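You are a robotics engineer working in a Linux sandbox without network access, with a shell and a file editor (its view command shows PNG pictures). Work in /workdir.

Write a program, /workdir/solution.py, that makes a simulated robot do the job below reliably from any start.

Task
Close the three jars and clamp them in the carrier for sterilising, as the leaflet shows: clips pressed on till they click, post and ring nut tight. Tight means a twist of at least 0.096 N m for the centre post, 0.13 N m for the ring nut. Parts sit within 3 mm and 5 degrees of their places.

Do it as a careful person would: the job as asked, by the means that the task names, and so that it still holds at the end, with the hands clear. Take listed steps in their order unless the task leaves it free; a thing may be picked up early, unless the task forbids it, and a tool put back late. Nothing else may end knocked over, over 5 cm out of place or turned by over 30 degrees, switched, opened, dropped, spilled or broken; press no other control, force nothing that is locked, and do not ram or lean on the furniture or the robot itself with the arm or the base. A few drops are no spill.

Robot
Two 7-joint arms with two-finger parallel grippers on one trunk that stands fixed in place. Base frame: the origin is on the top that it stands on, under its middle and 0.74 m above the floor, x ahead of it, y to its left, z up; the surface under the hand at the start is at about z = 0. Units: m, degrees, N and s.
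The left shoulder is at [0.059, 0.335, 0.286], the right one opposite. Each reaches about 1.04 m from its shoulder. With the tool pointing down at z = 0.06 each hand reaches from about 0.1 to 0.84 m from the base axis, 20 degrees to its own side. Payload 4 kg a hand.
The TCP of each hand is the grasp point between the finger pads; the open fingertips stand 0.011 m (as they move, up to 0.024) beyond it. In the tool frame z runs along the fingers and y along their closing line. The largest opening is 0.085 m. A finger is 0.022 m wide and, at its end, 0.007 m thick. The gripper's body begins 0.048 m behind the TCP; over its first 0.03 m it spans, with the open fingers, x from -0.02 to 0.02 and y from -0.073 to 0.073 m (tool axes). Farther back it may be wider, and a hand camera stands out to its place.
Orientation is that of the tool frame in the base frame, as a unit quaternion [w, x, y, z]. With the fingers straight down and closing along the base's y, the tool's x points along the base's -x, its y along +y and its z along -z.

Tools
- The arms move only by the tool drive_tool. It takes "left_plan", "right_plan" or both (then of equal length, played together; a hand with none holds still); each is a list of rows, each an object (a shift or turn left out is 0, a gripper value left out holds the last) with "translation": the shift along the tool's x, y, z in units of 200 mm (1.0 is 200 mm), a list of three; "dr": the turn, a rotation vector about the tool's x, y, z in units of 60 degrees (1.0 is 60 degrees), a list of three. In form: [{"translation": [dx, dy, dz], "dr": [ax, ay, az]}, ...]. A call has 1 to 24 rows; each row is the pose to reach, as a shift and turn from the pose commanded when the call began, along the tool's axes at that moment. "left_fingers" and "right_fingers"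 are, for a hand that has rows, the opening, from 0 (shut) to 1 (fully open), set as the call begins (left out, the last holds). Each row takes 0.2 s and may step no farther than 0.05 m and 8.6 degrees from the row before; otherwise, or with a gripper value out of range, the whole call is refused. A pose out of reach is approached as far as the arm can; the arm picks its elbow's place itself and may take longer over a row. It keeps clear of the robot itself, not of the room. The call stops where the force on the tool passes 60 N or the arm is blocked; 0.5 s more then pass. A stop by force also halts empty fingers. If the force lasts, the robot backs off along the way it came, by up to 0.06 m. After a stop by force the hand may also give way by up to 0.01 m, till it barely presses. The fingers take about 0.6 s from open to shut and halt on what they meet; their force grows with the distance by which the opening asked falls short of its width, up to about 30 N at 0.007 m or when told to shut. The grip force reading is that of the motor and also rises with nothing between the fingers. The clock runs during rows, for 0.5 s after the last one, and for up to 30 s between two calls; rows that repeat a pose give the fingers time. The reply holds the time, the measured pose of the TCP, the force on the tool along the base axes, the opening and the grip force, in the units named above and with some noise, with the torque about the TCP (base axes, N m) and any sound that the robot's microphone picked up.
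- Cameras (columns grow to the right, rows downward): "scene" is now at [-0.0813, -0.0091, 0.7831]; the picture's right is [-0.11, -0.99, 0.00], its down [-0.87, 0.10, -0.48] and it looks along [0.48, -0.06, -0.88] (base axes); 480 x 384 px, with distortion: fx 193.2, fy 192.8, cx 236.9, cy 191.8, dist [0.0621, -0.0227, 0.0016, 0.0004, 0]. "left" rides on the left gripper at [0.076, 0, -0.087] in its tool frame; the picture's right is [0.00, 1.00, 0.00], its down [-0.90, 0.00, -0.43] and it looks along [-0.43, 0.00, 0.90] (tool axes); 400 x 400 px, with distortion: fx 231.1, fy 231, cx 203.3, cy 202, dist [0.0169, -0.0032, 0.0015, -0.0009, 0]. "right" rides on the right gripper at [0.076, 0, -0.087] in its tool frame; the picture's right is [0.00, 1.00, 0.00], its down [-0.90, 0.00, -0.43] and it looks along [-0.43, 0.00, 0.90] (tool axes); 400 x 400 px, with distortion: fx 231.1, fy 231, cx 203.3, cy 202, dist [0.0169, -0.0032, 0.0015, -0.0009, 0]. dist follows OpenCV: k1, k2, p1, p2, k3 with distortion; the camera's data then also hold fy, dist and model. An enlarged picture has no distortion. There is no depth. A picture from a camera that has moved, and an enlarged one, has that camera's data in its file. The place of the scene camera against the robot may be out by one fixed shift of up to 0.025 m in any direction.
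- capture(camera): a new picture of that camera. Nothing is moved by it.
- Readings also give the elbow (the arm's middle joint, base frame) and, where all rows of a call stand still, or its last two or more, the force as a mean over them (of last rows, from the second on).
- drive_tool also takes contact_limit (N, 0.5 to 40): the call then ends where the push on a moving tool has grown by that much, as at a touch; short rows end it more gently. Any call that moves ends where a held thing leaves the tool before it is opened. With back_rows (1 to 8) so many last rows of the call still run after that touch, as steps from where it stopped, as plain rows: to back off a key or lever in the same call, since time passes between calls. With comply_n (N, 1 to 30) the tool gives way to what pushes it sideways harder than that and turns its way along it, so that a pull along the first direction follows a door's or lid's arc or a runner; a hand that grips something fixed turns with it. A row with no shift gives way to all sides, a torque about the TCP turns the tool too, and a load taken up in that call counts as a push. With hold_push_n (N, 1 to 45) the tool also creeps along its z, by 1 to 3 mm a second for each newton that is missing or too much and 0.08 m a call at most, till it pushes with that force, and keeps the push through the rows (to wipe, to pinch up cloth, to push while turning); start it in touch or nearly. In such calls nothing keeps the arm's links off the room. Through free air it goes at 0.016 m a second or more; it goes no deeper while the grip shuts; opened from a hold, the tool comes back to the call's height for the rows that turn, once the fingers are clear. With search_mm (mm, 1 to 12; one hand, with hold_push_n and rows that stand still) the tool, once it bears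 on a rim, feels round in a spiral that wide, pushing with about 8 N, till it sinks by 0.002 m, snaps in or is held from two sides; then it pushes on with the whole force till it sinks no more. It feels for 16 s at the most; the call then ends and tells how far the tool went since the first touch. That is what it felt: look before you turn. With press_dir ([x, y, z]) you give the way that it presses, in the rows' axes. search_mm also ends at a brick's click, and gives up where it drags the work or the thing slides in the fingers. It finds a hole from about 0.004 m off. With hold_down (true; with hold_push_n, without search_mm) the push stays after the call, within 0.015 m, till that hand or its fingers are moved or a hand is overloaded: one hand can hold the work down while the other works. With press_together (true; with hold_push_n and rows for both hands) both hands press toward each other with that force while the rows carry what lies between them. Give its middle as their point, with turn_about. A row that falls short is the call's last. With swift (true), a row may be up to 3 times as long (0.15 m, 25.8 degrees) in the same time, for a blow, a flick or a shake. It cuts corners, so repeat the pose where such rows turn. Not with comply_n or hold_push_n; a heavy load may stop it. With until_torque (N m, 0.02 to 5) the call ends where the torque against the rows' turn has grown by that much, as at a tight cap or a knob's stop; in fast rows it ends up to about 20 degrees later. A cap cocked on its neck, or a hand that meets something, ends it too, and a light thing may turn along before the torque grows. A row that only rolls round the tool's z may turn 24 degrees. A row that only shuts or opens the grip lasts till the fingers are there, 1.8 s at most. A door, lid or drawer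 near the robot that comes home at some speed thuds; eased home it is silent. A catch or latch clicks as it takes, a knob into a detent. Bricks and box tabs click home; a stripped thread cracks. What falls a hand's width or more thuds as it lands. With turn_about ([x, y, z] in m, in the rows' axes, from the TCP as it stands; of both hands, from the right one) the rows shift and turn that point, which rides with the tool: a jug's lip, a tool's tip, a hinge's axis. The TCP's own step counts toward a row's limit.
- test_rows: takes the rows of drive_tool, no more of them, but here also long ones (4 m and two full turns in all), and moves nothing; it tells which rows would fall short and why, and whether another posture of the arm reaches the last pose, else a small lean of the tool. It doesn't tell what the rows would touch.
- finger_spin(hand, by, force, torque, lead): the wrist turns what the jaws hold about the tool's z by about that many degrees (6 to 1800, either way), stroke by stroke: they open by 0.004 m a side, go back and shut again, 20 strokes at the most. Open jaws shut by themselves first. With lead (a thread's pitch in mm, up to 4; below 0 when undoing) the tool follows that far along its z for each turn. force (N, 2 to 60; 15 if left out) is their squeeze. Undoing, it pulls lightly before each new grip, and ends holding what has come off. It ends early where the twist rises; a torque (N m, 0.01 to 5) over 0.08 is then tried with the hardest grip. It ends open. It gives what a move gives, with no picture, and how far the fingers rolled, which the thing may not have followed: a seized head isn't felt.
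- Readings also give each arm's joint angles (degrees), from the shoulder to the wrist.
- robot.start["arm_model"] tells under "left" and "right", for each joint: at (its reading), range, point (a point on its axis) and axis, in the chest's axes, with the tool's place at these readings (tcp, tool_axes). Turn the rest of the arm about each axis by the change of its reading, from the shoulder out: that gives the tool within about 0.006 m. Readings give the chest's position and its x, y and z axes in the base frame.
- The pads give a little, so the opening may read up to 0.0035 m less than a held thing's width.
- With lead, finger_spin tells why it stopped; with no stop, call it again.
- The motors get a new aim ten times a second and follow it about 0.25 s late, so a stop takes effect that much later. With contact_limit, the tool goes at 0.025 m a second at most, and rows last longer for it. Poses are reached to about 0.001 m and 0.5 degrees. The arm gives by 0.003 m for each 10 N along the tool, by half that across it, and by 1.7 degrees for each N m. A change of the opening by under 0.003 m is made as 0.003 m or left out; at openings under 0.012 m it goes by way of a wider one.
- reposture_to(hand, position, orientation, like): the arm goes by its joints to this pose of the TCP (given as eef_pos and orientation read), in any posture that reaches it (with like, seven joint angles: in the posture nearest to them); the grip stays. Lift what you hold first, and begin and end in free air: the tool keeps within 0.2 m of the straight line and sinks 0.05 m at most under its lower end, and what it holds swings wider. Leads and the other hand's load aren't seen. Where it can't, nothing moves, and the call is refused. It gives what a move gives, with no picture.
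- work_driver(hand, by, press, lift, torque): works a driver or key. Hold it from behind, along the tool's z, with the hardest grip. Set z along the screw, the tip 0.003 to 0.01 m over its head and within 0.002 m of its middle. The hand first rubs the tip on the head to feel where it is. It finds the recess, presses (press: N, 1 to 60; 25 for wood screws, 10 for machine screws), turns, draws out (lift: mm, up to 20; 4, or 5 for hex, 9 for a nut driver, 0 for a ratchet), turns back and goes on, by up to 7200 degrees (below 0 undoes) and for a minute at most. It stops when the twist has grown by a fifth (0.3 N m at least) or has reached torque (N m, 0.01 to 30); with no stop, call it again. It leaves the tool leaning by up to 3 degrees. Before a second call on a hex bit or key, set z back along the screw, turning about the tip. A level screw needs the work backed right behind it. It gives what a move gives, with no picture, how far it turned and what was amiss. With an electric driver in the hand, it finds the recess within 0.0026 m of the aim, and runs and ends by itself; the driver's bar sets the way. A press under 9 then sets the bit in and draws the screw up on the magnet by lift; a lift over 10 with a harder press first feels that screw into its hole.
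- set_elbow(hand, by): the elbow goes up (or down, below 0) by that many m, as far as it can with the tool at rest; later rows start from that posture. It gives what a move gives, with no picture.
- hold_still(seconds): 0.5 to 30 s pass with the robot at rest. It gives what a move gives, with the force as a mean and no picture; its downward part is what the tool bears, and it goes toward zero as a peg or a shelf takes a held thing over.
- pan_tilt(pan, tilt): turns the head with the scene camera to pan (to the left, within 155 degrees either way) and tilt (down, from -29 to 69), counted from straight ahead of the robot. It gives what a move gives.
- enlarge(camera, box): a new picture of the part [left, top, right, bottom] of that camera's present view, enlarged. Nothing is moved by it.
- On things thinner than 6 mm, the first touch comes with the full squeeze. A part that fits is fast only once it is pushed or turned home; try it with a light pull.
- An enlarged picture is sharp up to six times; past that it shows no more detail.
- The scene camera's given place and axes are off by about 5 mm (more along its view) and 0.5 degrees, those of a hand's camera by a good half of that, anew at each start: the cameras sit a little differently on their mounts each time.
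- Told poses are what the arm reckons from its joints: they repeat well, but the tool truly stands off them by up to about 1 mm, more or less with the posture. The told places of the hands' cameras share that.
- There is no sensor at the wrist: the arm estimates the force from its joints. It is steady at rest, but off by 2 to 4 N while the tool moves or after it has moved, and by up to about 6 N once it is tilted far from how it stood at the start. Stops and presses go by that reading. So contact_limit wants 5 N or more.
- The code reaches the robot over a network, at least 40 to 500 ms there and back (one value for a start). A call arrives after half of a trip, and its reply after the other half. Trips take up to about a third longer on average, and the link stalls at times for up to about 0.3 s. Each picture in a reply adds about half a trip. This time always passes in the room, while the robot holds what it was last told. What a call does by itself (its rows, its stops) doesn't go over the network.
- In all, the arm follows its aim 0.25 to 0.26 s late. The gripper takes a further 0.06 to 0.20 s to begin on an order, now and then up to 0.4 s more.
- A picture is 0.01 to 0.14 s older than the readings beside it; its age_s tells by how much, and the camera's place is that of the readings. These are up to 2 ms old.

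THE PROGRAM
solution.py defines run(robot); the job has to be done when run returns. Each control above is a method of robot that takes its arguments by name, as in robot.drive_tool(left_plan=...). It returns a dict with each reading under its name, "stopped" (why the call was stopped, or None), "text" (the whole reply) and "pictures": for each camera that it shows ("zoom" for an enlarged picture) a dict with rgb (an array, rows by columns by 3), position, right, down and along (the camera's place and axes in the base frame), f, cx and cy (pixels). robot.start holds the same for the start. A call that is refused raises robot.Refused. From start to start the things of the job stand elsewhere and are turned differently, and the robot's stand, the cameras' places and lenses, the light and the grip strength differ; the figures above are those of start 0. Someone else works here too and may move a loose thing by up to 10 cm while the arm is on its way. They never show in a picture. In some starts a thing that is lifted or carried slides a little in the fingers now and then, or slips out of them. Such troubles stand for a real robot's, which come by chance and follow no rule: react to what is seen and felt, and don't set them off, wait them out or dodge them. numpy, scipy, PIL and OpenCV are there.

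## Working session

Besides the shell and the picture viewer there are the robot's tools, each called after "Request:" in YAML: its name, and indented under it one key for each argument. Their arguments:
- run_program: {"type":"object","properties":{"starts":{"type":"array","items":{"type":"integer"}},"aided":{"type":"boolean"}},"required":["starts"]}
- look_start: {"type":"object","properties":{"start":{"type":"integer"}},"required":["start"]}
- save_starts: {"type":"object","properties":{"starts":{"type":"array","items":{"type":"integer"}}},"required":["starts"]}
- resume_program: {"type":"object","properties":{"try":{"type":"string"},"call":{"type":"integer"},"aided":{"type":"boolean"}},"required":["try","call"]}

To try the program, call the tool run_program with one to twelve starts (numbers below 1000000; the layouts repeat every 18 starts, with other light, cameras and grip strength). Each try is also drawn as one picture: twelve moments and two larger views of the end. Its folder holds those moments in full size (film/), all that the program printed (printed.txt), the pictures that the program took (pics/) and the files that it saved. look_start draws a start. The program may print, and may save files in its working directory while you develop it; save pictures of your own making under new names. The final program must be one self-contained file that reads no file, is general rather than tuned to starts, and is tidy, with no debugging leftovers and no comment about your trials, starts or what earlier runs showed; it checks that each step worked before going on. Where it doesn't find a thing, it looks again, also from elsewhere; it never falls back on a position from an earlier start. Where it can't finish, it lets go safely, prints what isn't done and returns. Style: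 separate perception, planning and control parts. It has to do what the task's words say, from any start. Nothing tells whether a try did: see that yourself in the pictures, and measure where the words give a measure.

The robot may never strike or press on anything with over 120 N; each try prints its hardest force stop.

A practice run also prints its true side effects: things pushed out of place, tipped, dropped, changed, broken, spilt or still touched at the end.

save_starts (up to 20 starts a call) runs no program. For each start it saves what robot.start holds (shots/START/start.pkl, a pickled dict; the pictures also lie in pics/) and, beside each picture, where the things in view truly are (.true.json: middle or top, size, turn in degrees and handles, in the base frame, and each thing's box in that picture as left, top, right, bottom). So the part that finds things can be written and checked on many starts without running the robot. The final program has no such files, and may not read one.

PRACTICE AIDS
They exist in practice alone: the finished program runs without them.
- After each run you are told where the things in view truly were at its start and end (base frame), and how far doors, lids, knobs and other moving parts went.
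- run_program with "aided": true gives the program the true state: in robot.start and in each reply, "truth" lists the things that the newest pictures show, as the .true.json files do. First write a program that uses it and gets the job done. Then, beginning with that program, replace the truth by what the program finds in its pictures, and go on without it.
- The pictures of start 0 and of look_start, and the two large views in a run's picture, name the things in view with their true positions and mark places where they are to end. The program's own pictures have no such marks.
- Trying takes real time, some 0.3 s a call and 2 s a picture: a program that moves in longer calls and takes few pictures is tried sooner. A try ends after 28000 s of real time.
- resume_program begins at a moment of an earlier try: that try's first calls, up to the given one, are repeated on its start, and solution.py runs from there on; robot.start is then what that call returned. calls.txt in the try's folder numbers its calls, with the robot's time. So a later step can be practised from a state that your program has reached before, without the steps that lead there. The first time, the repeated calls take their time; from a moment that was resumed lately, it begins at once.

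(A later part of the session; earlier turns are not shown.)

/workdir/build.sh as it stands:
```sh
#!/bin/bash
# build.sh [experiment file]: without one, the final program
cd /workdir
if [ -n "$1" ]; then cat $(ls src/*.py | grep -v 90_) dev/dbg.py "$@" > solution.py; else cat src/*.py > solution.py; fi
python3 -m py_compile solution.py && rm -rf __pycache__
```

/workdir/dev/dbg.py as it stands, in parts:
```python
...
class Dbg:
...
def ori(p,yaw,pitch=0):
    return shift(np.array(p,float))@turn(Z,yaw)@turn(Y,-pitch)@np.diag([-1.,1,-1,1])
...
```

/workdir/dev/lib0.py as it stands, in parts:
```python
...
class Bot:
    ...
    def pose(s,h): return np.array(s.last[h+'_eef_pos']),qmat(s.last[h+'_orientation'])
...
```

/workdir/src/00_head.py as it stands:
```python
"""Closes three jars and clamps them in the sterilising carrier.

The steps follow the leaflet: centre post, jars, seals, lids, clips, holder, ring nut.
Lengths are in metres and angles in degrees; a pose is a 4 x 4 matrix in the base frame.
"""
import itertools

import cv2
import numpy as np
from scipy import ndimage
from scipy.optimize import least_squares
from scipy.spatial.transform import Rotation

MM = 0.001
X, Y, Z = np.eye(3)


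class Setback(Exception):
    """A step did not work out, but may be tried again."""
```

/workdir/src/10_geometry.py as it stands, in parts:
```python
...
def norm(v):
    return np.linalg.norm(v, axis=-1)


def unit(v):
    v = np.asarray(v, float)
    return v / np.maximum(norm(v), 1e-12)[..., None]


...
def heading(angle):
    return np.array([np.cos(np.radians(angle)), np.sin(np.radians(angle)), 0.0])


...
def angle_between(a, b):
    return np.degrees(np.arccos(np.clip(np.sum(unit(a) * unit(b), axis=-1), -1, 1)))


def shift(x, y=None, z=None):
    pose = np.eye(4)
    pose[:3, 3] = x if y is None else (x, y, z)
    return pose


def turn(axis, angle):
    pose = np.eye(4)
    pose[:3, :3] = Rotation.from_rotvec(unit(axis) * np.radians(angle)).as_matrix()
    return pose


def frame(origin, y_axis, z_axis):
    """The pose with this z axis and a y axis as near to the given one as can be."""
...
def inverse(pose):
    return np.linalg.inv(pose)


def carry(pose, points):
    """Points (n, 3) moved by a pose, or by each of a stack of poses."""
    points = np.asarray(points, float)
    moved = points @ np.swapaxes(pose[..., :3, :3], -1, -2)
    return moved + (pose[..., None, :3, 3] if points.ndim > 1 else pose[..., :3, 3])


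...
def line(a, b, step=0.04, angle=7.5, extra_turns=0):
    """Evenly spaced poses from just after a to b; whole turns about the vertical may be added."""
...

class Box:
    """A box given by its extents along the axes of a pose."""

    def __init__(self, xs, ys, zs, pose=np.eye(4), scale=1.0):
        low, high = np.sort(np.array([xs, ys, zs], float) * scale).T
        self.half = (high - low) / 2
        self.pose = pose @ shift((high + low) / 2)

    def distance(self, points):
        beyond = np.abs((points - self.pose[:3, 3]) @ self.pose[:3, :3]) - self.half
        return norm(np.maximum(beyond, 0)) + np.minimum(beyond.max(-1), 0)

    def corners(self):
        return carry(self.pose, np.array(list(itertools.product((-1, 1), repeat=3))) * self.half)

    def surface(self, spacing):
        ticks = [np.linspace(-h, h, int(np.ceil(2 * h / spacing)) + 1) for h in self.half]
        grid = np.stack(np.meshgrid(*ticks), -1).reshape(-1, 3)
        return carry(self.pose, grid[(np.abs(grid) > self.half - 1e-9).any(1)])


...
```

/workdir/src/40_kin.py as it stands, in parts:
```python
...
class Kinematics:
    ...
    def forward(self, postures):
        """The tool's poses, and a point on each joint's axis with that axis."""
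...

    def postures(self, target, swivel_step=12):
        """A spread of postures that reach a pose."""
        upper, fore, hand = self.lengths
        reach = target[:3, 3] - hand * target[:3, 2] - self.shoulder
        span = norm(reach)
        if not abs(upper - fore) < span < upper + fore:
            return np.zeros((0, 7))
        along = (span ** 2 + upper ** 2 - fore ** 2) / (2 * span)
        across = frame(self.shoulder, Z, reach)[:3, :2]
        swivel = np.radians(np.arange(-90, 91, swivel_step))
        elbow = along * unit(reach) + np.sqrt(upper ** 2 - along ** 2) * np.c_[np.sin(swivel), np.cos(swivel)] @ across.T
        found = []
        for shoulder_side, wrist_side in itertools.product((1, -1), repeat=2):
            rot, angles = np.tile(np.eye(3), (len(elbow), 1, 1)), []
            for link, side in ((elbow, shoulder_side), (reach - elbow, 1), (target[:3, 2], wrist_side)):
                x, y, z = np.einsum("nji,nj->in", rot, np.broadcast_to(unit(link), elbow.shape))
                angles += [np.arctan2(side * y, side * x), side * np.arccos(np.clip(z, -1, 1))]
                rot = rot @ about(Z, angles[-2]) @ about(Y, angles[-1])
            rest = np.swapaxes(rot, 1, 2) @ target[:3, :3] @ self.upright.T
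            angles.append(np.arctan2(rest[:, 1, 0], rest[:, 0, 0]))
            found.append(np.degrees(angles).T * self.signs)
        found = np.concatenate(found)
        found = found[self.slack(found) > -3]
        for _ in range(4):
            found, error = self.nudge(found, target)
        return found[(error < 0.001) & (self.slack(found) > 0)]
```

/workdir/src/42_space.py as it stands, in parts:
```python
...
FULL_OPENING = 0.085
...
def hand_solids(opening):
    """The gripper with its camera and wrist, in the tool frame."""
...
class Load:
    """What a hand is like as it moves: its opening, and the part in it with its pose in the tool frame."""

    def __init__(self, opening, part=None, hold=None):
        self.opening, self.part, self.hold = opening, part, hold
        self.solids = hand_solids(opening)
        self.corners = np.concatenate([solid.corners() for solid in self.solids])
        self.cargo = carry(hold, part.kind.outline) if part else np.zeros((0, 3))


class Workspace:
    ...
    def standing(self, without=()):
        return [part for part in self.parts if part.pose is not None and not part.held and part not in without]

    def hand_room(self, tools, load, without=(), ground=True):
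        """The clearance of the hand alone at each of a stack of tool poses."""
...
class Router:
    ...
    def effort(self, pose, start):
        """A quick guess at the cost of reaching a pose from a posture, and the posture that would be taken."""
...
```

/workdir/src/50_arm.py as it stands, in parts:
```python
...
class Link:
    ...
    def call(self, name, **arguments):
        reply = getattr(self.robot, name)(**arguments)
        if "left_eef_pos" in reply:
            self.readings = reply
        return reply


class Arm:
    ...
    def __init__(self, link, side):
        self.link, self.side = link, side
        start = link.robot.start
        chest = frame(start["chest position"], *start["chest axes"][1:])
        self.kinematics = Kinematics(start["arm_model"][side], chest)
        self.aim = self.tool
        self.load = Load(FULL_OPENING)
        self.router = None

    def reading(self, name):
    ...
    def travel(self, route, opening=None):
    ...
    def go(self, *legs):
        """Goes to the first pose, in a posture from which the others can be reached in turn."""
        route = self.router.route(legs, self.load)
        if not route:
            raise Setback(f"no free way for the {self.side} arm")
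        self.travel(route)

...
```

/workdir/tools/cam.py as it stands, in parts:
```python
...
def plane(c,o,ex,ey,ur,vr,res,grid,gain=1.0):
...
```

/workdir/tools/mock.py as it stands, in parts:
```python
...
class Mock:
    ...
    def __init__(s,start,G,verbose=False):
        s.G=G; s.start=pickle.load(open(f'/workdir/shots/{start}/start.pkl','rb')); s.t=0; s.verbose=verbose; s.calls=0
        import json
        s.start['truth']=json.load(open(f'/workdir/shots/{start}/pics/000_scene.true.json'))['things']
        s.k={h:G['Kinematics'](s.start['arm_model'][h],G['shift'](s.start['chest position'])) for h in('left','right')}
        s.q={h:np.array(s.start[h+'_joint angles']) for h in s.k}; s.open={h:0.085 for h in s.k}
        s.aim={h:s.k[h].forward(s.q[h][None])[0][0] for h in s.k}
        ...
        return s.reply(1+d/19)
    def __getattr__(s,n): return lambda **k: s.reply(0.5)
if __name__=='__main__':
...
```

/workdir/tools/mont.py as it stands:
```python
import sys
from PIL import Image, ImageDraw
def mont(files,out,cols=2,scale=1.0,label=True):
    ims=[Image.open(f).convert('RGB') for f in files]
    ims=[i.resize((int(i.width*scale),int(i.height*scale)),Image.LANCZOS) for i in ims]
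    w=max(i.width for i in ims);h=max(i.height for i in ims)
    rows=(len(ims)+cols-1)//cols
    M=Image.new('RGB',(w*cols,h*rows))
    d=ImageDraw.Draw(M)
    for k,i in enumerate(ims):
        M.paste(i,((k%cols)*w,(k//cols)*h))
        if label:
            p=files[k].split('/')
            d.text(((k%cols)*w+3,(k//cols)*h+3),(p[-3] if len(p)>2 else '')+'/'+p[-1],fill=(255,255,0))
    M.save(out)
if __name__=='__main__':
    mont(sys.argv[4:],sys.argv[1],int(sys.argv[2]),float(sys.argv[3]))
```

View /workdir/v/a.png

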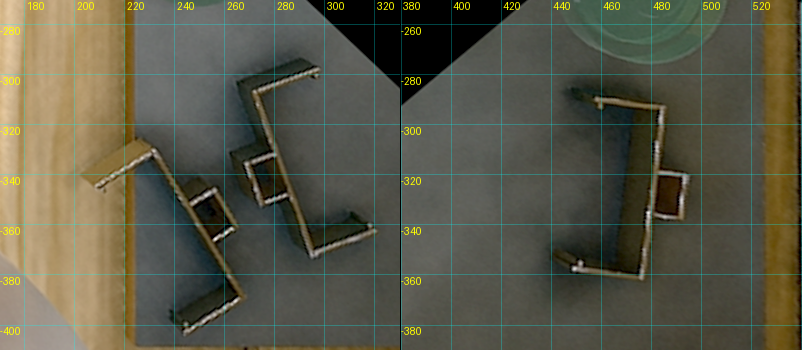

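```bash
cd /workdir && python3 - <<'E'
s=open('src/10_geometry.py').read()
i=s.index('class Box:')
s=s[:i]+'''def ticks(low, high, spacing):
    """The middles of equal stretches, none longer than spacing."""
    count = max(1, int(np.ceil((high - low) / spacing)))
    return low + (np.arange(count) + 0.5) * (high - low) / count


def spokes(radius, spacing):
    angles = ticks(0, 2 * np.pi, min(spacing / radius, 0.5))
    return np.c_[np.cos(angles), np.sin(angles), 0 * angles]


def edge_rows(pose, points, tangents, bulge=0.0):
    """Rows of point, tangent and bulge; the outline of a round body lies a bulge beside its centre line."""
    tangents = np.broadcast_to(tangents, points.shape) @ pose[:3, :3].T
    return np.c_[carry(pose, points), tangents, np.full(len(points), bulge)]


class Box:
    """A box given by its extents along the axes of a pose."""

    def __init__(self, xs, ys, zs, pose=np.eye(4), scale=1.0):
        low, high = np.sort(np.array([xs, ys, zs], float) * scale).T
        self.half = (high - low) / 2
        self.pose = pose @ shift((high + low) / 2)

    def distance(self, points):
        beyond = np.abs((points - self.pose[:3, 3]) @ self.pose[:3, :3]) - self.half
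        return norm(np.maximum(beyond, 0)) + np.minimum(beyond.max(-1), 0)

    def corners(self):
        return carry(self.pose, np.array(list(itertools.product((-1, 1), repeat=3))) * self.half)

    def surface(self, spacing):
        steps = [np.linspace(-h, h, int(np.ceil(2 * h / spacing)) + 1) for h in self.half]
        grid = np.stack(np.meshgrid(*steps), -1).reshape(-1, 3)
        return carry(self.pose, grid[(np.abs(grid) > self.half - 1e-9).any(1)])

    def edges(self, spacing):
        rows = []
        for axis, signs in itertools.product(range(3), itertools.product((-1, 1), repeat=2)):
            if self.half[axis] > 1.5 * MM:
                along = ticks(-self.half[axis], self.half[axis], spacing)[:, None] * np.eye(3)[axis]
                rows.append(edge_rows(self.pose, along + np.insert(signs, axis, 0) * self.half, np.eye(3)[axis]))
        return np.concatenate(rows)


class Cylinder:
    """A cylinder or tube round the z axis of a pose; its sizes are given in millimetres."""

    def __init__(self, radius, heights, bore=0.0, pose=np.eye(4)):
        self.radius, self.bore, self.pose = radius * MM, bore * MM, pose
        self.low, self.high = np.array(heights) * MM
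        self.walls = [self.radius, self.bore] if bore else [self.radius]

    def distance(self, points):
        local = (points - self.pose[:3, 3]) @ self.pose[:3, :3]
        r, z = norm(local[..., :2]), local[..., 2]
        across = np.maximum(r - self.radius, self.bore - r) if self.bore else r - self.radius
        along = np.maximum(z - self.high, self.low - z)
        return np.hypot(np.maximum(across, 0), np.maximum(along, 0)) + np.minimum(np.maximum(across, along), 0)

    def surface(self, spacing):
        heights = np.linspace(self.low, self.high, int(np.ceil((self.high - self.low) / spacing)) + 1)
        circles = [(self.radius, z) for z in heights]
        circles += itertools.product(np.arange(self.bore or spacing / 2, self.radius, spacing), (self.low, self.high))
        return carry(self.pose, np.concatenate([r * spokes(r, spacing) + z * Z for r, z in circles]))

    def edges(self, spacing):
        rows = [edge_rows(self.pose, r * spokes(r, spacing) + z * Z, np.cross(Z, spokes(r, spacing)))
                for r, z in itertools.product(self.walls, (self.low, self.high))]
        axis = ticks(self.low, self.high, spacing)[:, None] * Z
        return np.concatenate(rows + [edge_rows(self.pose, axis, Z, side * self.radius) for side in (1, -1)])


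class Torus:
    """A ring of round section about the z axis of a pose; its sizes are given in millimetres."""

    def __init__(self, radius, thickness, pose):
        self.radius, self.tube, self.pose = radius * MM, thickness / 2 * MM, pose

    def distance(self, points):
        local = (points - self.pose[:3, 3]) @ self.pose[:3, :3]
        return np.hypot(norm(local[..., :2]) - self.radius, local[..., 2]) - self.tube

    def surface(self, spacing):
        out = spokes(self.radius, spacing)
        return carry(self.pose, np.concatenate([self.radius * out + self.tube * n for n in (out, -out, Z, -Z)]))

    def edges(self, spacing):
        out = spokes(self.radius, spacing)
        return np.concatenate([edge_rows(self.pose, self.radius * out, np.cross(Z, out), side * self.tube)
                               for side in (1, -1)])


def nearest(solids, points):
    """The signed distance from each point to the nearest of some solids."""
    return np.min([solid.distance(points) for solid in solids], axis=0)


'''
open('src/10_geometry.py','w').write(s)
E
cat > src/20_parts.py <<'E'
# ======================================================================================
# The parts
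# ======================================================================================

def block(xs, ys, zs, pose=np.eye(4)):
    return Box(xs, ys, zs, pose, scale=MM)


class Kind:
    """A kind of part, in a frame that has z up and its origin under the middle when it stands.

    solids give its shape; where it is of glass, shown are the edges that can be seen and opaque
    what hides things. A turn about z by period leaves it as it was (0: any turn does).
    """

    def __init__(self, name, solids, period, shown=None, opaque=None, spacing=2 * MM):
        self.name, self.solids, self.period = name, solids, period
        self.opaque = solids if opaque is None else opaque
        self.edges = np.concatenate([solid.edges(spacing) for solid in shown or solids])
        self.surface = np.concatenate([solid.surface(1.5 * spacing) for solid in solids])
        self.hull = self.surface[ConvexHull(self.surface).vertices]
        self.extents = np.c_[self.hull.min(0), self.hull.max(0)]
        self.middle = self.extents.mean(1)
        self.radius = norm(self.hull - self.middle).max()
        self.outline = self.surface[::len(self.surface) // 150 + 1]


BOARD_TOP = 0.01
BOARD_EXTENTS = ((-0.15, 0.15), (-0.35, 0.35), (0, BOARD_TOP))
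RING_PLACES = [turn(Z, angle) @ shift(57 * MM, 0, 0) for angle in (0, 120, 240)]

CARRIER = Kind("carrier", [Cylinder(97, (0, 9)), Cylinder(11, (9, 14.5)), Cylinder(4, (14.5, 29))]
               + [Cylinder(31, (9, 20), 28.5, place) for place in RING_PLACES], 120, spacing=4 * MM)
POST = Kind("post", [Cylinder(9, (0, 97)), Cylinder(4, (97, 124.5))], 0)
JAR = Kind("jar", [Cylinder(27.75, (0, 66)), Cylinder(31, (66, 70)), Cylinder(22.5, (70, 80))], 0,
           shown=[Cylinder(25, (3, 60)), Cylinder(31, (66, 70)), Cylinder(22.5, (70, 80), 20)],
           opaque=[Cylinder(25, (3, 60))])
SEAL = Kind("seal", [Cylinder(30.5, (0, 2.5), 23), block((30, 38), (-5, 5), (0, 2.5))], 360)
LID = Kind("lid", [Cylinder(30.5, (0, 15))], 0, opaque=[])
CLIP = Kind("clip", [block((-34, 34), (-7, 7), (26, 28)), block((-9, 9), (-7, 7), (38, 40))]
            + [block((side * a, side * b), (-7, 7), zs) for side in (1, -1)
               for a, b, zs in ((32.4, 34, (0, 26)), (30.4, 32.4, (1, 3)), (7, 9, (28, 38)))], 180)
HOLDER = Kind("holder", [Cylinder(14, (0, 16), 4.5)]
              + [block((12, 64), (-7.5, 7.5), (0, 6), turn(Z, angle)) for angle in (0, 120, 240)], 120)
NUT = Kind("nut", [Cylinder(14, (0, 15)), Torus(16, 7, shift(0, 0, 35 * MM) @ turn(X, 90))], 180)


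class Part:
    """One thing on the table, with its pose as last seen."""

    def __init__(self, kind, pose):
        self.kind, self.pose = kind, pose
        self.held = False

    def middle(self):
        return carry(self.pose, self.kind.middle)

    def bounds(self):
        return Box(*self.kind.extents, self.pose)


E
sed -i 's/^from scipy.spatial.transform import Rotation/from scipy.spatial import ConvexHull\nfrom scipy.spatial.transform import Rotation/' src/00_head.py
python3 - <<'E'
import pickle
d=pickle.load(open('/workdir/shots/3/start.pkl','rb'))
print({k:(v if k!='rgb' else v.shape) for k,v in d['pictures']['left'].items()})
print(open('/workdir/runs/012_start0/pics/008_zoom.json').read())
for s in range(18):
    d=pickle.load(open(f'/workdir/shots/{s}/start.pkl','rb'))
    print(s,d['left_eef_pos'],d['right_eef_pos'],d['right_elbow'],d['head pan, tilt'],round(d['pictures']['left']['f']),round(d['pictures']['right']['f']),round(d['pictures']['scene']['f']))
E
```

```text
{'position': array([0.3691, 0.1152, 0.4127]), 'right': array([-0.0045,  1.    , -0.0039]), 'down': array([0.9018, 0.0057, 0.4321]), 'along': array([ 0.4322, -0.0014, -0.9018]), 'f': 231.1, 'cx': 203.3, 'cy': 202.0, 'fy': 231.0, 'dist': array([ 0.0169, -0.0032,  0.0015, -0.0009,  0.    ]), 'model': 'radial', 'age_s': 0.049, 'rgb': (400, 400, 3)}
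{"position": [0.3991, 0.2352, 0.125], "right": [0.0002, -1.0, -0.0051], "down": [-0.9016, -0.0023, 0.4325], "along": [-0.4325, 0.0046, -0.9016], "f": 443.5, "cx": 201.2, "cy": 266.0, "age_s": 0.1}
0 [0.4342, 0.152, 0.3273] [0.408, -0.2113, 0.2893] [0.1479, -0.358, 0.6959] [-6.6, 61.1] 231 231 193
1 [0.4301, 0.1625, 0.2646] [0.4883, -0.2383, 0.2496] [0.215, -0.341, 0.6771] [-4.8, 60.8] 231 231 193
2 [0.4212, 0.1842, 0.2548] [0.4084, -0.2101, 0.2717] [0.152, -0.35, 0.6961] [-0.2, 66.5] 231 231 209
3 [0.4453, 0.1158, 0.3263] [0.2434, -0.6156, 0.2987] [-0.0599, -0.6459, 0.5369] [-11.8, 61.9] 231 231 201
4 [0.427, 0.1707, 0.2906] [0.4217, -0.1832, 0.2921] [0.1719, -0.3521, 0.691] [-9.8, 63.4] 231 231 190
5 [0.4322, 0.1575, 0.2654] [0.4181, -0.1911, 0.285] [0.163, -0.3461, 0.6939] [-13.4, 54.9] 231 231 197
6 [0.4436, 0.1202, 0.2603] [0.5002, -0.3039, 0.2551] [0.2201, -0.1843, 0.6469] [-11.6, 66.3] 231 231 200
7 [0.4255, 0.176, 0.3563] [0.393, -0.2386, 0.3139] [0.109, -0.349, 0.7029] [-12.4, 63.5] 231 231 194
8 [0.433, 0.1526, 0.2807] [0.5709, -0.3204, 0.2547] [0.2953, -0.1719, 0.597] [-8.5, 64.7] 231 231 203
9 [0.4391, 0.1372, 0.3364] [0.5068, -0.311, 0.2918] [0.2189, -0.1941, 0.6509] [-16.6, 56.2] 231 231 219
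10 [0.3615, 0.1033, 0.3566] [0.4779, -0.2585, 0.2548] [0.1999, -0.344, 0.683] [-8.2, 60.8] 231 231 189
11 [0.5066, 0.1965, 0.2792] [0.5629, -0.348, 0.2625] [0.279, -0.226, 0.6301] [-1.3, 53.2] 231 231 204
12 [0.4469, 0.1069, 0.3157] [0.4153, -0.1979, 0.2654] [0.167, -0.3509, 0.6921] [-14.7, 61.1] 231 231 193
13 [0.3663, 0.0874, 0.3475] [0.4924, -0.2301, 0.2596] [0.2188, -0.3458, 0.6749] [-15.5, 54.5] 231 231 204
14 [0.4502, 0.0937, 0.2759] [0.4045, -0.2185, 0.3037] [0.1331, -0.351, 0.7] [-9.2, 60.2] 231 231 207
15 [0.435, 0.1494, 0.3161] [0.3919, -0.2417, 0.3391] [0.0991, -0.3411, 0.7051] [-14.1, 68.8] 231 231 216
16 [0.4384, 0.1397, 0.3064] [0.3984, -0.23, 0.3354] [0.1241, -0.3739, 0.699] [-2.0, 61.8] 231 231 225
17 [0.4338, 0.1498, 0.3104] [0.4033, -0.2208, 0.2991] [0.1361, -0.3591, 0.6991] [-12.6, 55.8] 231 231 185
```

```bash
cd /workdir && cat > src/30_picture.py <<'E'
# ======================================================================================
# Perception: pictures
# ======================================================================================

def told_pose(data):
    """The camera's frame (right, down, along) as a picture's data give it."""
    return frame(data["position"], data["down"], data["along"])


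class Camera:
    """A camera; error is the move from where it is told to be to where it truly is."""

    def __init__(self, name, data, tool=None):
        self.name, self.error = name, np.eye(4)
        self.f, self.centre = data["f"], np.array([data["cx"], data["cy"]])
        self.size = np.array(data["rgb"].shape[1::-1])
        self.mount = told_pose(data) if tool is None else inverse(tool) @ told_pose(data)

    def window(self, tool, target, radius):
        """The box to enlarge so that it shows a ball, as nearly as the field of view allows."""
        seen = carry(inverse(tool @ self.mount @ self.error), target)
        depth = max(seen[2], radius)
        share = np.clip(2 * self.f * radius * max(norm(seen), depth) / depth ** 2 / self.size.min(), 1 / 6, 1)
        size = np.ceil(share * self.size)
        corner = np.clip(np.round(self.centre + self.f * seen[:2] / depth - size / 2), 0, self.size - size)
        return [int(v) for v in (*corner, *(corner + size))]


class Picture:
    """An enlarged, and so undistorted, picture. hand holds the solids of the gripper that it shows."""

    def __init__(self, data, camera, hand=()):
        self.camera, self.hand = camera, hand
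        self.rgb = np.asarray(data["rgb"], np.float32)
        self.told = told_pose(data)
        self.f, self.centre = data["f"], np.array([data["cx"], data["cy"]])
        self.size = np.array(self.rgb.shape[1::-1])

    @property
    def pose(self):
        return self.told @ self.camera.error

    @property
    def tool(self):
        return self.told @ inverse(self.camera.mount)

    def project(self, points, pose=None):
        pose = self.pose if pose is None else pose
        seen = (points - pose[:3, 3]) @ pose[:3, :3]
        return self.centre + self.f * seen[..., :2] / np.maximum(seen[..., 2:], 1e-3)

    def inside(self, pixels, border=2):
        return ((pixels > border) & (pixels < self.size - 1 - border)).all(-1)

    def on_level(self, pixels, height):
        """Where the rays through pixels meet a level plane."""
        rays = np.c_[(np.reshape(pixels, (-1, 2)) - self.centre) / self.f, np.ones(np.size(pixels) // 2)] @ self.pose[:3, :3].T
        return self.pose[:3, 3] + rays * ((height - self.pose[2, 3]) / np.minimum(rays[:, 2:], -1e-3))


def hidden(points, eye, solids, reach=0.12):
    """Whether any of the solids lies on the first stretch of the way from each point to the eye."""
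    if not len(solids):
        return np.zeros(len(points), bool)
    way, gone = unit(eye - points), np.full(len(points), 0.6 * MM)
    length, blocked = np.minimum(norm(eye - points) - 0.03, reach), np.zeros(len(points), bool)
    for _ in range(40):
        live = np.flatnonzero(~blocked & (gone < length))
        if not len(live):
            break
        free = nearest(solids, points[live] + gone[live, None] * way[live])
        blocked[live] = free < -0.1 * MM
        gone[live] += np.maximum(free, 0) + 0.7 * MM
    return blocked


E
cat > src/44_views.py <<'E'
# ======================================================================================
# Planning: views
# ======================================================================================

def slanted(azimuth, tilt):
    """The direction that leans from the vertical by tilt, towards azimuth."""
    return np.cos(np.radians(tilt)) * Z + np.sin(np.radians(tilt)) * heading(azimuth)


DIRECTIONS = np.array([Z] + [slanted(azimuth, tilt) for tilt, step in ((14, 45), (28, 30), (42, 30))
                             for azimuth in range(0, 360, step)])


def from_above(directions):
    return 5 * angle_between(directions, Z)


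def apart_from(used):
    """A cost of viewing directions that prefers those far from the ones already used."""
    def cost(directions):
        return 7 * np.maximum(0, 48 - angle_between(directions[:, None], np.array(used)).min(1))
    return cost if len(used) else from_above


def view_poses(arm, target, radius, distance, direction_cost):
    """Tool poses from which the hand's camera sees a ball clear of the fingers, the best first."""
    half = np.degrees(np.arctan(radius / distance))
    aims = [turn(X, -up) @ turn(Y, -aside) @ inverse(arm.camera.mount)
            for up in {min(25, 39 - half), max(half - 5, 0)} for aside in ((0, 17, -17) if half < 20 else (0,))]
    space = arm.router.space
    others = [solid for part in space.standing() if norm(part.middle() - target) > 0.03
              for solid in part.placed(part.kind.solids)]
    rim = target + 0.5 * radius * np.array([X, Y, -X, -Y, 0 * Z])
    blocked = [hidden(rim, target + distance * direction, others, 0.2).mean() for direction in DIRECTIONS]
    poses, costs = [], []
    for direction, cost in zip(DIRECTIONS, direction_cost(DIRECTIONS) + 200 * np.array(blocked)):
        for yaw in range(0, 360, 30):
            poses += [frame(target + distance * direction, heading(yaw), -direction) @ aim for aim in aims]
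            costs += [cost] * len(aims)
    poses = np.array(poses)
    costs = np.array(costs) + 1.5 * np.maximum(0, angle_between(poses[:, :3, 2], -Z) - 20)
    turns = np.degrees(Rotation.from_matrix(poses[:, :3, :3] @ arm.aim[:3, :3].T).magnitude())
    order = np.argsort(costs + 0.7 * turns + 100 * norm(poses[:, :3, 3] - arm.aim[:3, 3]))
    order = order[arm.kinematics.within_reach(poses[order])]
    for batch in np.array_split(order, len(order) // 30 + 1):
        batch = batch[space.hand_room(poses[batch], arm.load) > 0.02] if len(batch) else batch
        efforts = np.array([arm.router.effort(pose, arm.posture)[0] for pose in poses[batch]])
        ranked = np.argsort(0.7 * efforts + costs[batch])[:3]
        yield from (poses[batch[index]] for index in ranked if np.isfinite(efforts[index]))


E
python3 - <<'E'
s=open('/workdir/src/40_kin.py').read()
s=s.replace('''    def postures(self, target''','''    def within_reach(self, poses):
        """Whether the elbow can bend and stretch far enough for each of a stack of poses."""
        upper, fore, hand = self.lengths
        span = norm(poses[:, :3, 3] - hand * poses[:, :3, 2] - self.shoulder)
        bend = np.degrees(np.arccos(np.clip((span ** 2 - upper ** 2 - fore ** 2) / (2 * upper * fore), -1, 1)))
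        return (bend > self.low[3] + 15) & (bend < self.high[3] - 7)

    def postures(self, target''')
s+='\n'
open('/workdir/src/40_kin.py','w').write(s)
s=open('/workdir/src/42_space.py').read()
s=s.replace('''    def __init__(self, opening, part=None, hold=None):''','''    def __init__(self, opening, part=None, hold=None):''')
open('/workdir/src/42_space.py','w').write(s)
s=open('/workdir/src/20_parts.py').read()
s=s.replace('''    def bounds(self):''','''    def placed(self, solids):
        return [moved(solid, self.pose) for solid in solids]

    def bounds(self):''')
open('/workdir/src/20_parts.py','w').write(s)
s=open('/workdir/src/10_geometry.py').read()
s=s.replace('''def nearest(solids''','''def moved(solid, pose):
    twin = copy.copy(solid)
    twin.pose = pose @ solid.pose
    return twin


def nearest(solids''')
open('/workdir/src/10_geometry.py','w').write(s)
s=open('/workdir/src/00_head.py').read()
s=s.replace('import itertools','import copy\nimport itertools')
open('/workdir/src/00_head.py','w').write(s)
s=open('/workdir/src/50_arm.py').read()
s=s.replace('''        self.load = Load(FULL_OPENING)
''','''        self.load = Load(FULL_OPENING)
        self.camera = Camera(side, start["pictures"][side], self.tool)
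''')
s+='''
    def shoot(self, target, radius):
        """A picture of a ball round a point, from where the hand is."""
        reply = self.link.call("enlarge", camera=self.side, box=self.camera.window(self.tool, target, radius))
        return Picture(reply["pictures"]["zoom"], self.camera, hand_solids(self.opening))

    def view(self, target, radius, distance, direction_cost=from_above):
        """Brings the camera to a good place for a picture of a ball round a point, and takes it."""
        for pose in itertools.islice(view_poses(self, target, radius, distance, direction_cost), 9):
            route = self.router.route([pose], self.load)
            if route:
                self.travel(route)
                return self.shoot(target, radius)
        raise Setback(f"the {self.side} camera cannot get a view")


'''
open('/workdir/src/50_arm.py','w').write(s)
E
cat > tools/truths.py <<'E'
"""All things per layout, merged over the pictures of the saved starts."""
import json,glob,numpy as np
def things(start):
    out=[]
    for f in sorted(glob.glob(f'/workdir/shots/{start%18}/pics/*.true.json')):
        for t in json.load(open(f))['things']:
            if not any(o['name']==t['name'] and np.allclose(o['centre'],t['centre'],atol=0.002) for o in out): out.append(t)
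    return out
if __name__=='__main__':
    from collections import Counter
    for s in range(18): print(s,dict(Counter(t['name'].split()[-1] for t in things(s))))
E
python3 tools/truths.py
```

```text
0 {'jar': 3, 'seal': 3, 'lid': 3, 'holder': 1, 'clip': 3, 'post': 1, 'nut': 1, 'leaflet': 1}
1 {'jar': 3, 'seal': 3, 'lid': 3, 'holder': 1, 'clip': 3, 'post': 1, 'nut': 1, 'leaflet': 1}
2 {'jar': 3, 'seal': 3, 'lid': 3, 'holder': 1, 'clip': 3, 'post': 1, 'nut': 1, 'leaflet': 1}
3 {'jar': 3, 'seal': 3, 'lid': 1, 'holder': 1, 'clip': 3, 'post': 1, 'nut': 1, 'towel': 1, 'base': 1, 't-shirt': 1}
4 {'jar': 3, 'seal': 3, 'lid': 3, 'holder': 1, 'clip': 3, 'post': 1, 'nut': 1, 'leaflet': 1}
5 {'jar': 3, 'seal': 3, 'lid': 3, 'holder': 1, 'clip': 3, 'post': 1, 'nut': 1, 'leaflet': 1}
6 {'jar': 3, 'seal': 3, 'lid': 3, 'holder': 1, 'clip': 3, 'post': 1, 'nut': 1, 'leaflet': 1}
7 {'jar': 3, 'seal': 3, 'lid': 3, 'holder': 1, 'clip': 3, 'post': 1, 'nut': 1, 'leaflet': 1}
8 {'jar': 3, 'seal': 3, 'lid': 3, 'holder': 1, 'clip': 3, 'post': 1, 'nut': 1, 'leaflet': 1}
9 {'jar': 3, 'seal': 3, 'lid': 3, 'holder': 1, 'clip': 3, 'post': 1, 'nut': 1, 'leaflet': 1}
10 {'jar': 3, 'seal': 3, 'lid': 3, 'holder': 1, 'clip': 3, 'post': 1, 'nut': 1, 'leaflet': 1}
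11 {'jar': 3, 'seal': 3, 'lid': 3, 'holder': 1, 'clip': 3, 'post': 1, 'nut': 1, 'leaflet': 1}
12 {'jar': 3, 'seal': 3, 'lid': 3, 'holder': 1, 'clip': 3, 'post': 1, 'nut': 1, 'leaflet': 1}
13 {'jar': 3, 'seal': 3, 'lid': 3, 'holder': 1, 'clip': 3, 'post': 1, 'nut': 1, 'leaflet': 1}
14 {'jar': 3, 'seal': 3, 'lid': 3, 'holder': 1, 'clip': 3, 'post': 1, 'nut': 1, 'base': 1}
15 {'jar': 3, 'seal': 3, 'lid': 3, 'holder': 1, 'clip': 3, 'post': 1, 'nut': 1, 'leaflet': 1}
16 {'jar': 3, 'seal': 3, 'lid': 3, 'holder': 1, 'clip': 3, 'post': 1, 'nut': 1, 'leaflet': 1}
17 {'jar': 3, 'seal': 3, 'lid': 3, 'holder': 1, 'clip': 3, 'post': 1, 'nut': 1, 'leaflet': 1}
```

```bash
cd /workdir && python3 - <<'E'
s=open('/workdir/src/44_views.py').read()
s=s.replace("def view_poses(arm, target, radius, distance, direction_cost):","def view_poses(arm, target, radius, distance, direction_cost=from_above, yaws=range(0, 360, 30)):")
s=s.replace("for yaw in range(0, 360, 30):","for yaw in yaws:")
open('/workdir/src/44_views.py','w').write(s)
s=open('/workdir/src/50_arm.py').read()
s=s.replace("def view(self, target, radius, distance, direction_cost=from_above):","def view(self, target, radius, distance, **wishes):").replace("distance, direction_cost), 9)","distance, **wishes), 9)")
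open('/workdir/src/50_arm.py','w').write(s)
s=open('/workdir/tools/mock.py').read()
s=s.replace("    def __getattr__","""    def enlarge(s,camera,box):
        d=dict(s.start['pictures'][camera])
        if camera!='scene':
            G=s.G; T0=s.k[camera].forward(np.array([s.start[camera+'_joint angles']]))[0][0]
            C=s.k[camera].forward(s.q[camera][None])[0][0]@np.linalg.inv(T0)@G['told_pose'](d)
            d.update(position=C[:3,3],right=C[:3,0],down=C[:3,1],along=C[:3,2])
        s.t+=0.4; return {'pictures':{'zoom':d},'truth':s.start['truth']}
    def __getattr__""")
s=s.replace("s.start['truth']=json.load(open(f'/workdir/shots/{start}/pics/000_scene.true.json'))['things']","import truths; s.start['truth']=truths.things(start)")
open('/workdir/tools/mock.py','w').write(s)
E
cat > dev/e8.py <<'E'
KINDS={'jar':JAR,'seal':SEAL,'lid':LID,'holder':HOLDER,'clip':CLIP,'post':POST,'nut':NUT}
def rough(t):
    k=KINDS[t['name'].split()[-1]]
    if t['tilt']>45 or k in (CLIP,NUT,HOLDER):
        h=(t['foot_top_z'][1]-t['foot_top_z'][0])/MM
        k2=Kind(k.name,[Cylinder(k.radius/MM*0.9,(0,h))],0,spacing=0.004)
        return Part(k2,shift(*t['centre'][:2],t['foot_top_z'][0]))
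    return Part(k,shift(np.array(t['centre'])-k.middle))
def run(robot):
    post=[t for t in robot.start['truth'] if 'post' in t['name']][0]
    board=shift(post['centre'][0]+0.11,post['centre'][1]-0.07,0)
    b=Dbg(robot,board); L,R=b.L,b.R; log=[]; things=[]
    def note(r):
        for t in r.get('truth',[]):
            if t['name'].split()[-1] in KINDS and not any(o['name']==t['name'] and norm(np.array(o['centre'])-t['centre'])<0.004 for o in things):
                things.append(t); b.space.parts.append(rough(t))
    note(robot.start)
    call=b.link.call
    def spy(name,**k):
        r=call(name,**k)
        if name=='enlarge': note(r)
        return r
    b.link.call=spy
    def view(a,tag,*args,**k):
        try:
            p=a.view(*args,**k); log.append(dict(tag=tag,side=a.side,opening=a.opening,target=list(map(float,args[0])))); return p
        except Setback as e: print('FAIL',tag,args[0],e)
    b.link.call('enlarge',camera='scene',box=[120,70,370,270]); log.append(dict(tag='scene',side='scene'))
    park={L:ori(carry(board,[0.08,0.42,0.33]),150),R:ori(carry(board,[0.03,-0.25,0.36]),180)}
    C=carry(board,[0.04,0,0.02])
    R.go(park[R]); print('parked',b.link.readings['time_s'])
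    for a,sign in((L,1),(R,-1)):
        used=[]
        for yaws in ([0,30,-30],[90*sign,120*sign,60*sign],[180,150,210],[-90*sign,-60*sign,-120*sign]):
            p=view(a,'carrier',C,0.105,0.23,direction_cost=apart_from(used[-2:]),yaws=yaws)
            if p: used.append(unit(p.pose[:3,3]-C))
        for x,y in ((0.19,0.093),(0,0.093),(-0.19,0.093),(-0.19,0.28),(0,0.28),(0.19,0.28)):
            view(a,'tile',carry(board,[x,y*sign,0.015]),0.15,0.34,yaws=(0,90,180,270))
        print(a.side,'survey',b.link.readings['time_s'])
        mine=[t for t in things if (t['centre'][1]-board[1,3]>0.03)==(a is L)]
        for t in sorted(mine,key=lambda t:(round(t['centre'][1]/0.12),t['centre'][0])):
            P=np.array(t['centre'])+np.random.normal(0,0.002,3); k=KINDS[t['name'].split()[-1]]; used=[]
            for _ in range(3):
                p=view(a,k.name,P,k.radius+0.015,0.19+max(0,k.radius-0.045),direction_cost=apart_from(used))
                if p: used.append(unit(p.pose[:3,3]-P)); log[-1]['truth']=t
        a.go(park[a]); print(a.side,'done',b.link.readings['time_s'])
    json.dump(dict(log=log,things=things,board=board.tolist(),mounts={a.side:a.camera.mount.tolist() for a in (L,R)}),open('log.json','w'))
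E
./build.sh dev/e8.py && cd /tmp && for s in 0 3 8; do python3 /workdir/tools/mock.py $s | tail -12; done
```

```text
parked 6.0
left survey 56.0
left done 125.2
right survey 161.0
right done 259.8
MOCK done: cpu 19.8 sim 260 calls 87
parked 6.0
left survey 45.1
left done 123.8
right survey 171.6
right done 301.1
MOCK done: cpu 26.1 sim 301 calls 100Traceback (most recent call last):
  File "/workdir/tools/mock.py", line 48, in <module>
    m=Mock(int(sys.argv[1]),G,len(sys.argv)>2); t=time.time(); G['run'](m); print('MOCK done: cpu %.1f sim %.0f calls %d'%(time.time()-t,m.t,m.calls))
                                                               ~~~~~~~~^^^
  File "solution.py", line 978, in run
    R.go(park[R]); print('parked',b.link.readings['time_s'])
    ~~~~^^^^^^^^^
  File "solution.py", line 875, in go
    raise Setback(f"no free way for the {self.side} arm")
Setback: no free way for the right arm
```

```bash
cd /workdir && python3 tools/mont.py v/a.png 2 1.9 shots/3/pics/000_scene.png shots/3/pics/000_right.png; python3 - <<'E'
import json,glob
for f in glob.glob('/workdir/shots/3/pics/*.true.json'):
    for t in json.load(open(f))['things']:
        if t['name'].split()[-1] in('towel','base','t-shirt','post'): print(f[-20:],t)
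E
```

```text
/000_scene.true.json {'name': 'centre post', 'centre': [0.255, -0.035, 0.072], 'size': [0.018, 0.018, 0.124], 'yaw': -90.0, 'tilt': 0, 'foot_top_z': [0.01, 0.135], 'box': [221, 193, 227, 209]}
/000_scene.true.json {'name': 'blue hand towel', 'centre': [0.208, -0.537, 0.585], 'corners': [[0.07, -0.53, 0.71], [0.068, -0.549, 0.706], [0.345, -0.545, 0.581], [0.343, -0.53, 0.694]], 'top_z': 0.721, 'own_corners': [[0.335, -0.536, 0.433], [0.098, -0.529, 0.444], [0.073, -0.54, 0.456], [0.343, -0.547, 0.461]], 'lies_open': 0.06, 'box': [445, 81, 488, 147]}
/000_scene.true.json {'name': 'carrier base', 'centre': [0.405, -0.105, 0.025], 'size': [0.196, 0.196, 0.029], 'yaw': -90.0, 'tilt': 0, 'foot_top_z': [0.01, 0.039], 'box': [212, 157, 256, 193]}
/000_scene.true.json {'name': 'little blue t-shirt', 'centre': [0.486, 0.383, 0.035], 'corners': [[0.388, 0.461, 0.006], [0.471, 0.282, 0.005], [0.603, 0.367, 0.002], [0.482, 0.483, 0.003]], 'top_z': 0.118, 'own_corners': [[0.411, 0.385, 0.002], [0.477, 0.39, 0.001], [0.539, 0.292, 0.001], [0.428, 0.465, 0.001]], 'lies_open': 0.21, 'neck': [0.575, 0.36, 0.002], 'box': [96, 157, 146, 203]}
/000_right.true.json {'name': 'centre post', 'centre': [0.255, -0.035, 0.072], 'size': [0.018, 0.018, 0.124], 'yaw': -90.0, 'tilt': 0, 'foot_top_z': [0.01, 0.135]}
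/000_right.true.json {'name': 'blue hand towel', 'centre': [0.208, -0.537, 0.585], 'corners': [[0.07, -0.53, 0.71], [0.068, -0.549, 0.706], [0.345, -0.545, 0.581], [0.343, -0.53, 0.694]], 'top_z': 0.721, 'own_corners': [[0.335, -0.536, 0.433], [0.098, -0.529, 0.444], [0.073, -0.54, 0.456], [0.343, -0.547, 0.461]], 'lies_open': 0.06}
/000_right.true.json {'name': 'carrier base', 'centre': [0.405, -0.105, 0.025], 'size': [0.196, 0.196, 0.029], 'yaw': -90.0, 'tilt': 0, 'foot_top_z': [0.01, 0.039]}
/000_right.true.json {'name': 'little blue t-shirt', 'centre': [0.486, 0.383, 0.035], 'corners': [[0.388, 0.461, 0.006], [0.471, 0.282, 0.005], [0.603, 0.367, 0.002], [0.482, 0.483, 0.003]], 'top_z': 0.118, 'own_corners': [[0.411, 0.385, 0.002], [0.477, 0.39, 0.001], [0.539, 0.292, 0.001], [0.428, 0.465, 0.001]], 'lies_open': 0.21, 'neck': [0.575, 0.36, 0.002]}
s/000_left.true.json {'name': 'centre post', 'centre': [0.255, -0.035, 0.072], 'size': [0.018, 0.018, 0.124], 'yaw': -90.0, 'tilt': 0, 'foot_top_z': [0.01, 0.135], 'box': [81, 0, 101, 9]}
s/000_left.true.json {'name': 'blue hand towel', 'centre': [0.208, -0.537, 0.585], 'corners': [[0.07, -0.53, 0.71], [0.068, -0.549, 0.706], [0.345, -0.545, 0.581], [0.343, -0.53, 0.694]], 'top_z': 0.721, 'own_corners': [[0.335, -0.536, 0.433], [0.098, -0.529, 0.444], [0.073, -0.54, 0.456], [0.343, -0.547, 0.461]], 'lies_open': 0.06}
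s/000_left.true.json {'name': 'carrier base', 'centre': [0.405, -0.105, 0.025], 'size': [0.196, 0.196, 0.029], 'yaw': -90.0, 'tilt': 0, 'foot_top_z': [0.01, 0.039], 'box': [1, 43, 130, 175]}
s/000_left.true.json {'name': 'little blue t-shirt', 'centre': [0.486, 0.383, 0.035], 'corners': [[0.388, 0.461, 0.006], [0.471, 0.282, 0.005], [0.603, 0.367, 0.002], [0.482, 0.483, 0.003]], 'top_z': 0.118, 'own_corners': [[0.411, 0.385, 0.002], [0.477, 0.39, 0.001], [0.539, 0.292, 0.001], [0.428, 0.465, 0.001]], 'lies_open': 0.21, 'neck': [0.575, 0.36, 0.002], 'box': [287, 104, 405, 219]}
```

View /workdir/v/a.png

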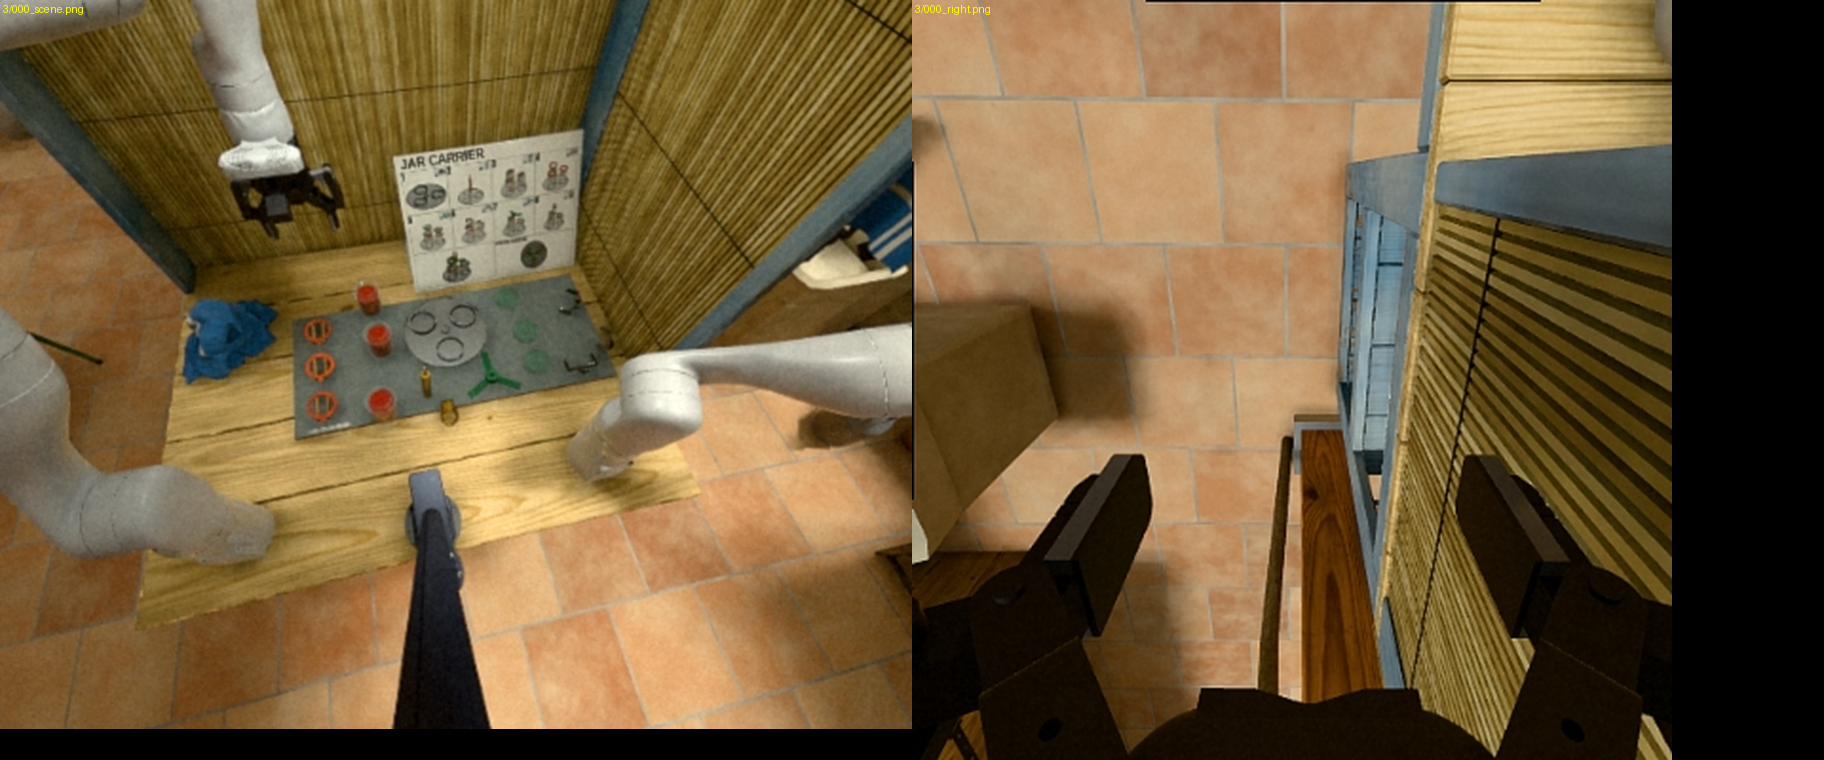

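```bash
cd /workdir && grep -rl towel runs shots start0 | head; ls runs/005_start0/pics runs/007_start0/pics runs/008_start0/pics | grep png | tr '\n' ' '; python3 tools/mont.py v/a.png 4 1.0 $(ls runs/005_start0/pics/*.png | grep -v "000_[lr]" | head -12)
```

```text
runs/008_start0/solution.py
runs/009_start0/solution.py
runs/011_start0/solution.py
runs/012_start0/solution.py
runs/010_start0/solution.py
shots/3/pics/000_scene.true.json
shots/3/pics/000_right.true.json
shots/3/pics/000_left.true.json
000_left.png 000_right.png 000_scene.png 005_scene.png 007_scene.png 009_scene.png 011_scene.png 013_scene.png 015_scene.png 017_scene.png 018_zoom.png 019_zoom.png 026_left.png 000_left.png 000_right.png 000_scene.png 000_left.png 000_right.png 000_scene.png 
```

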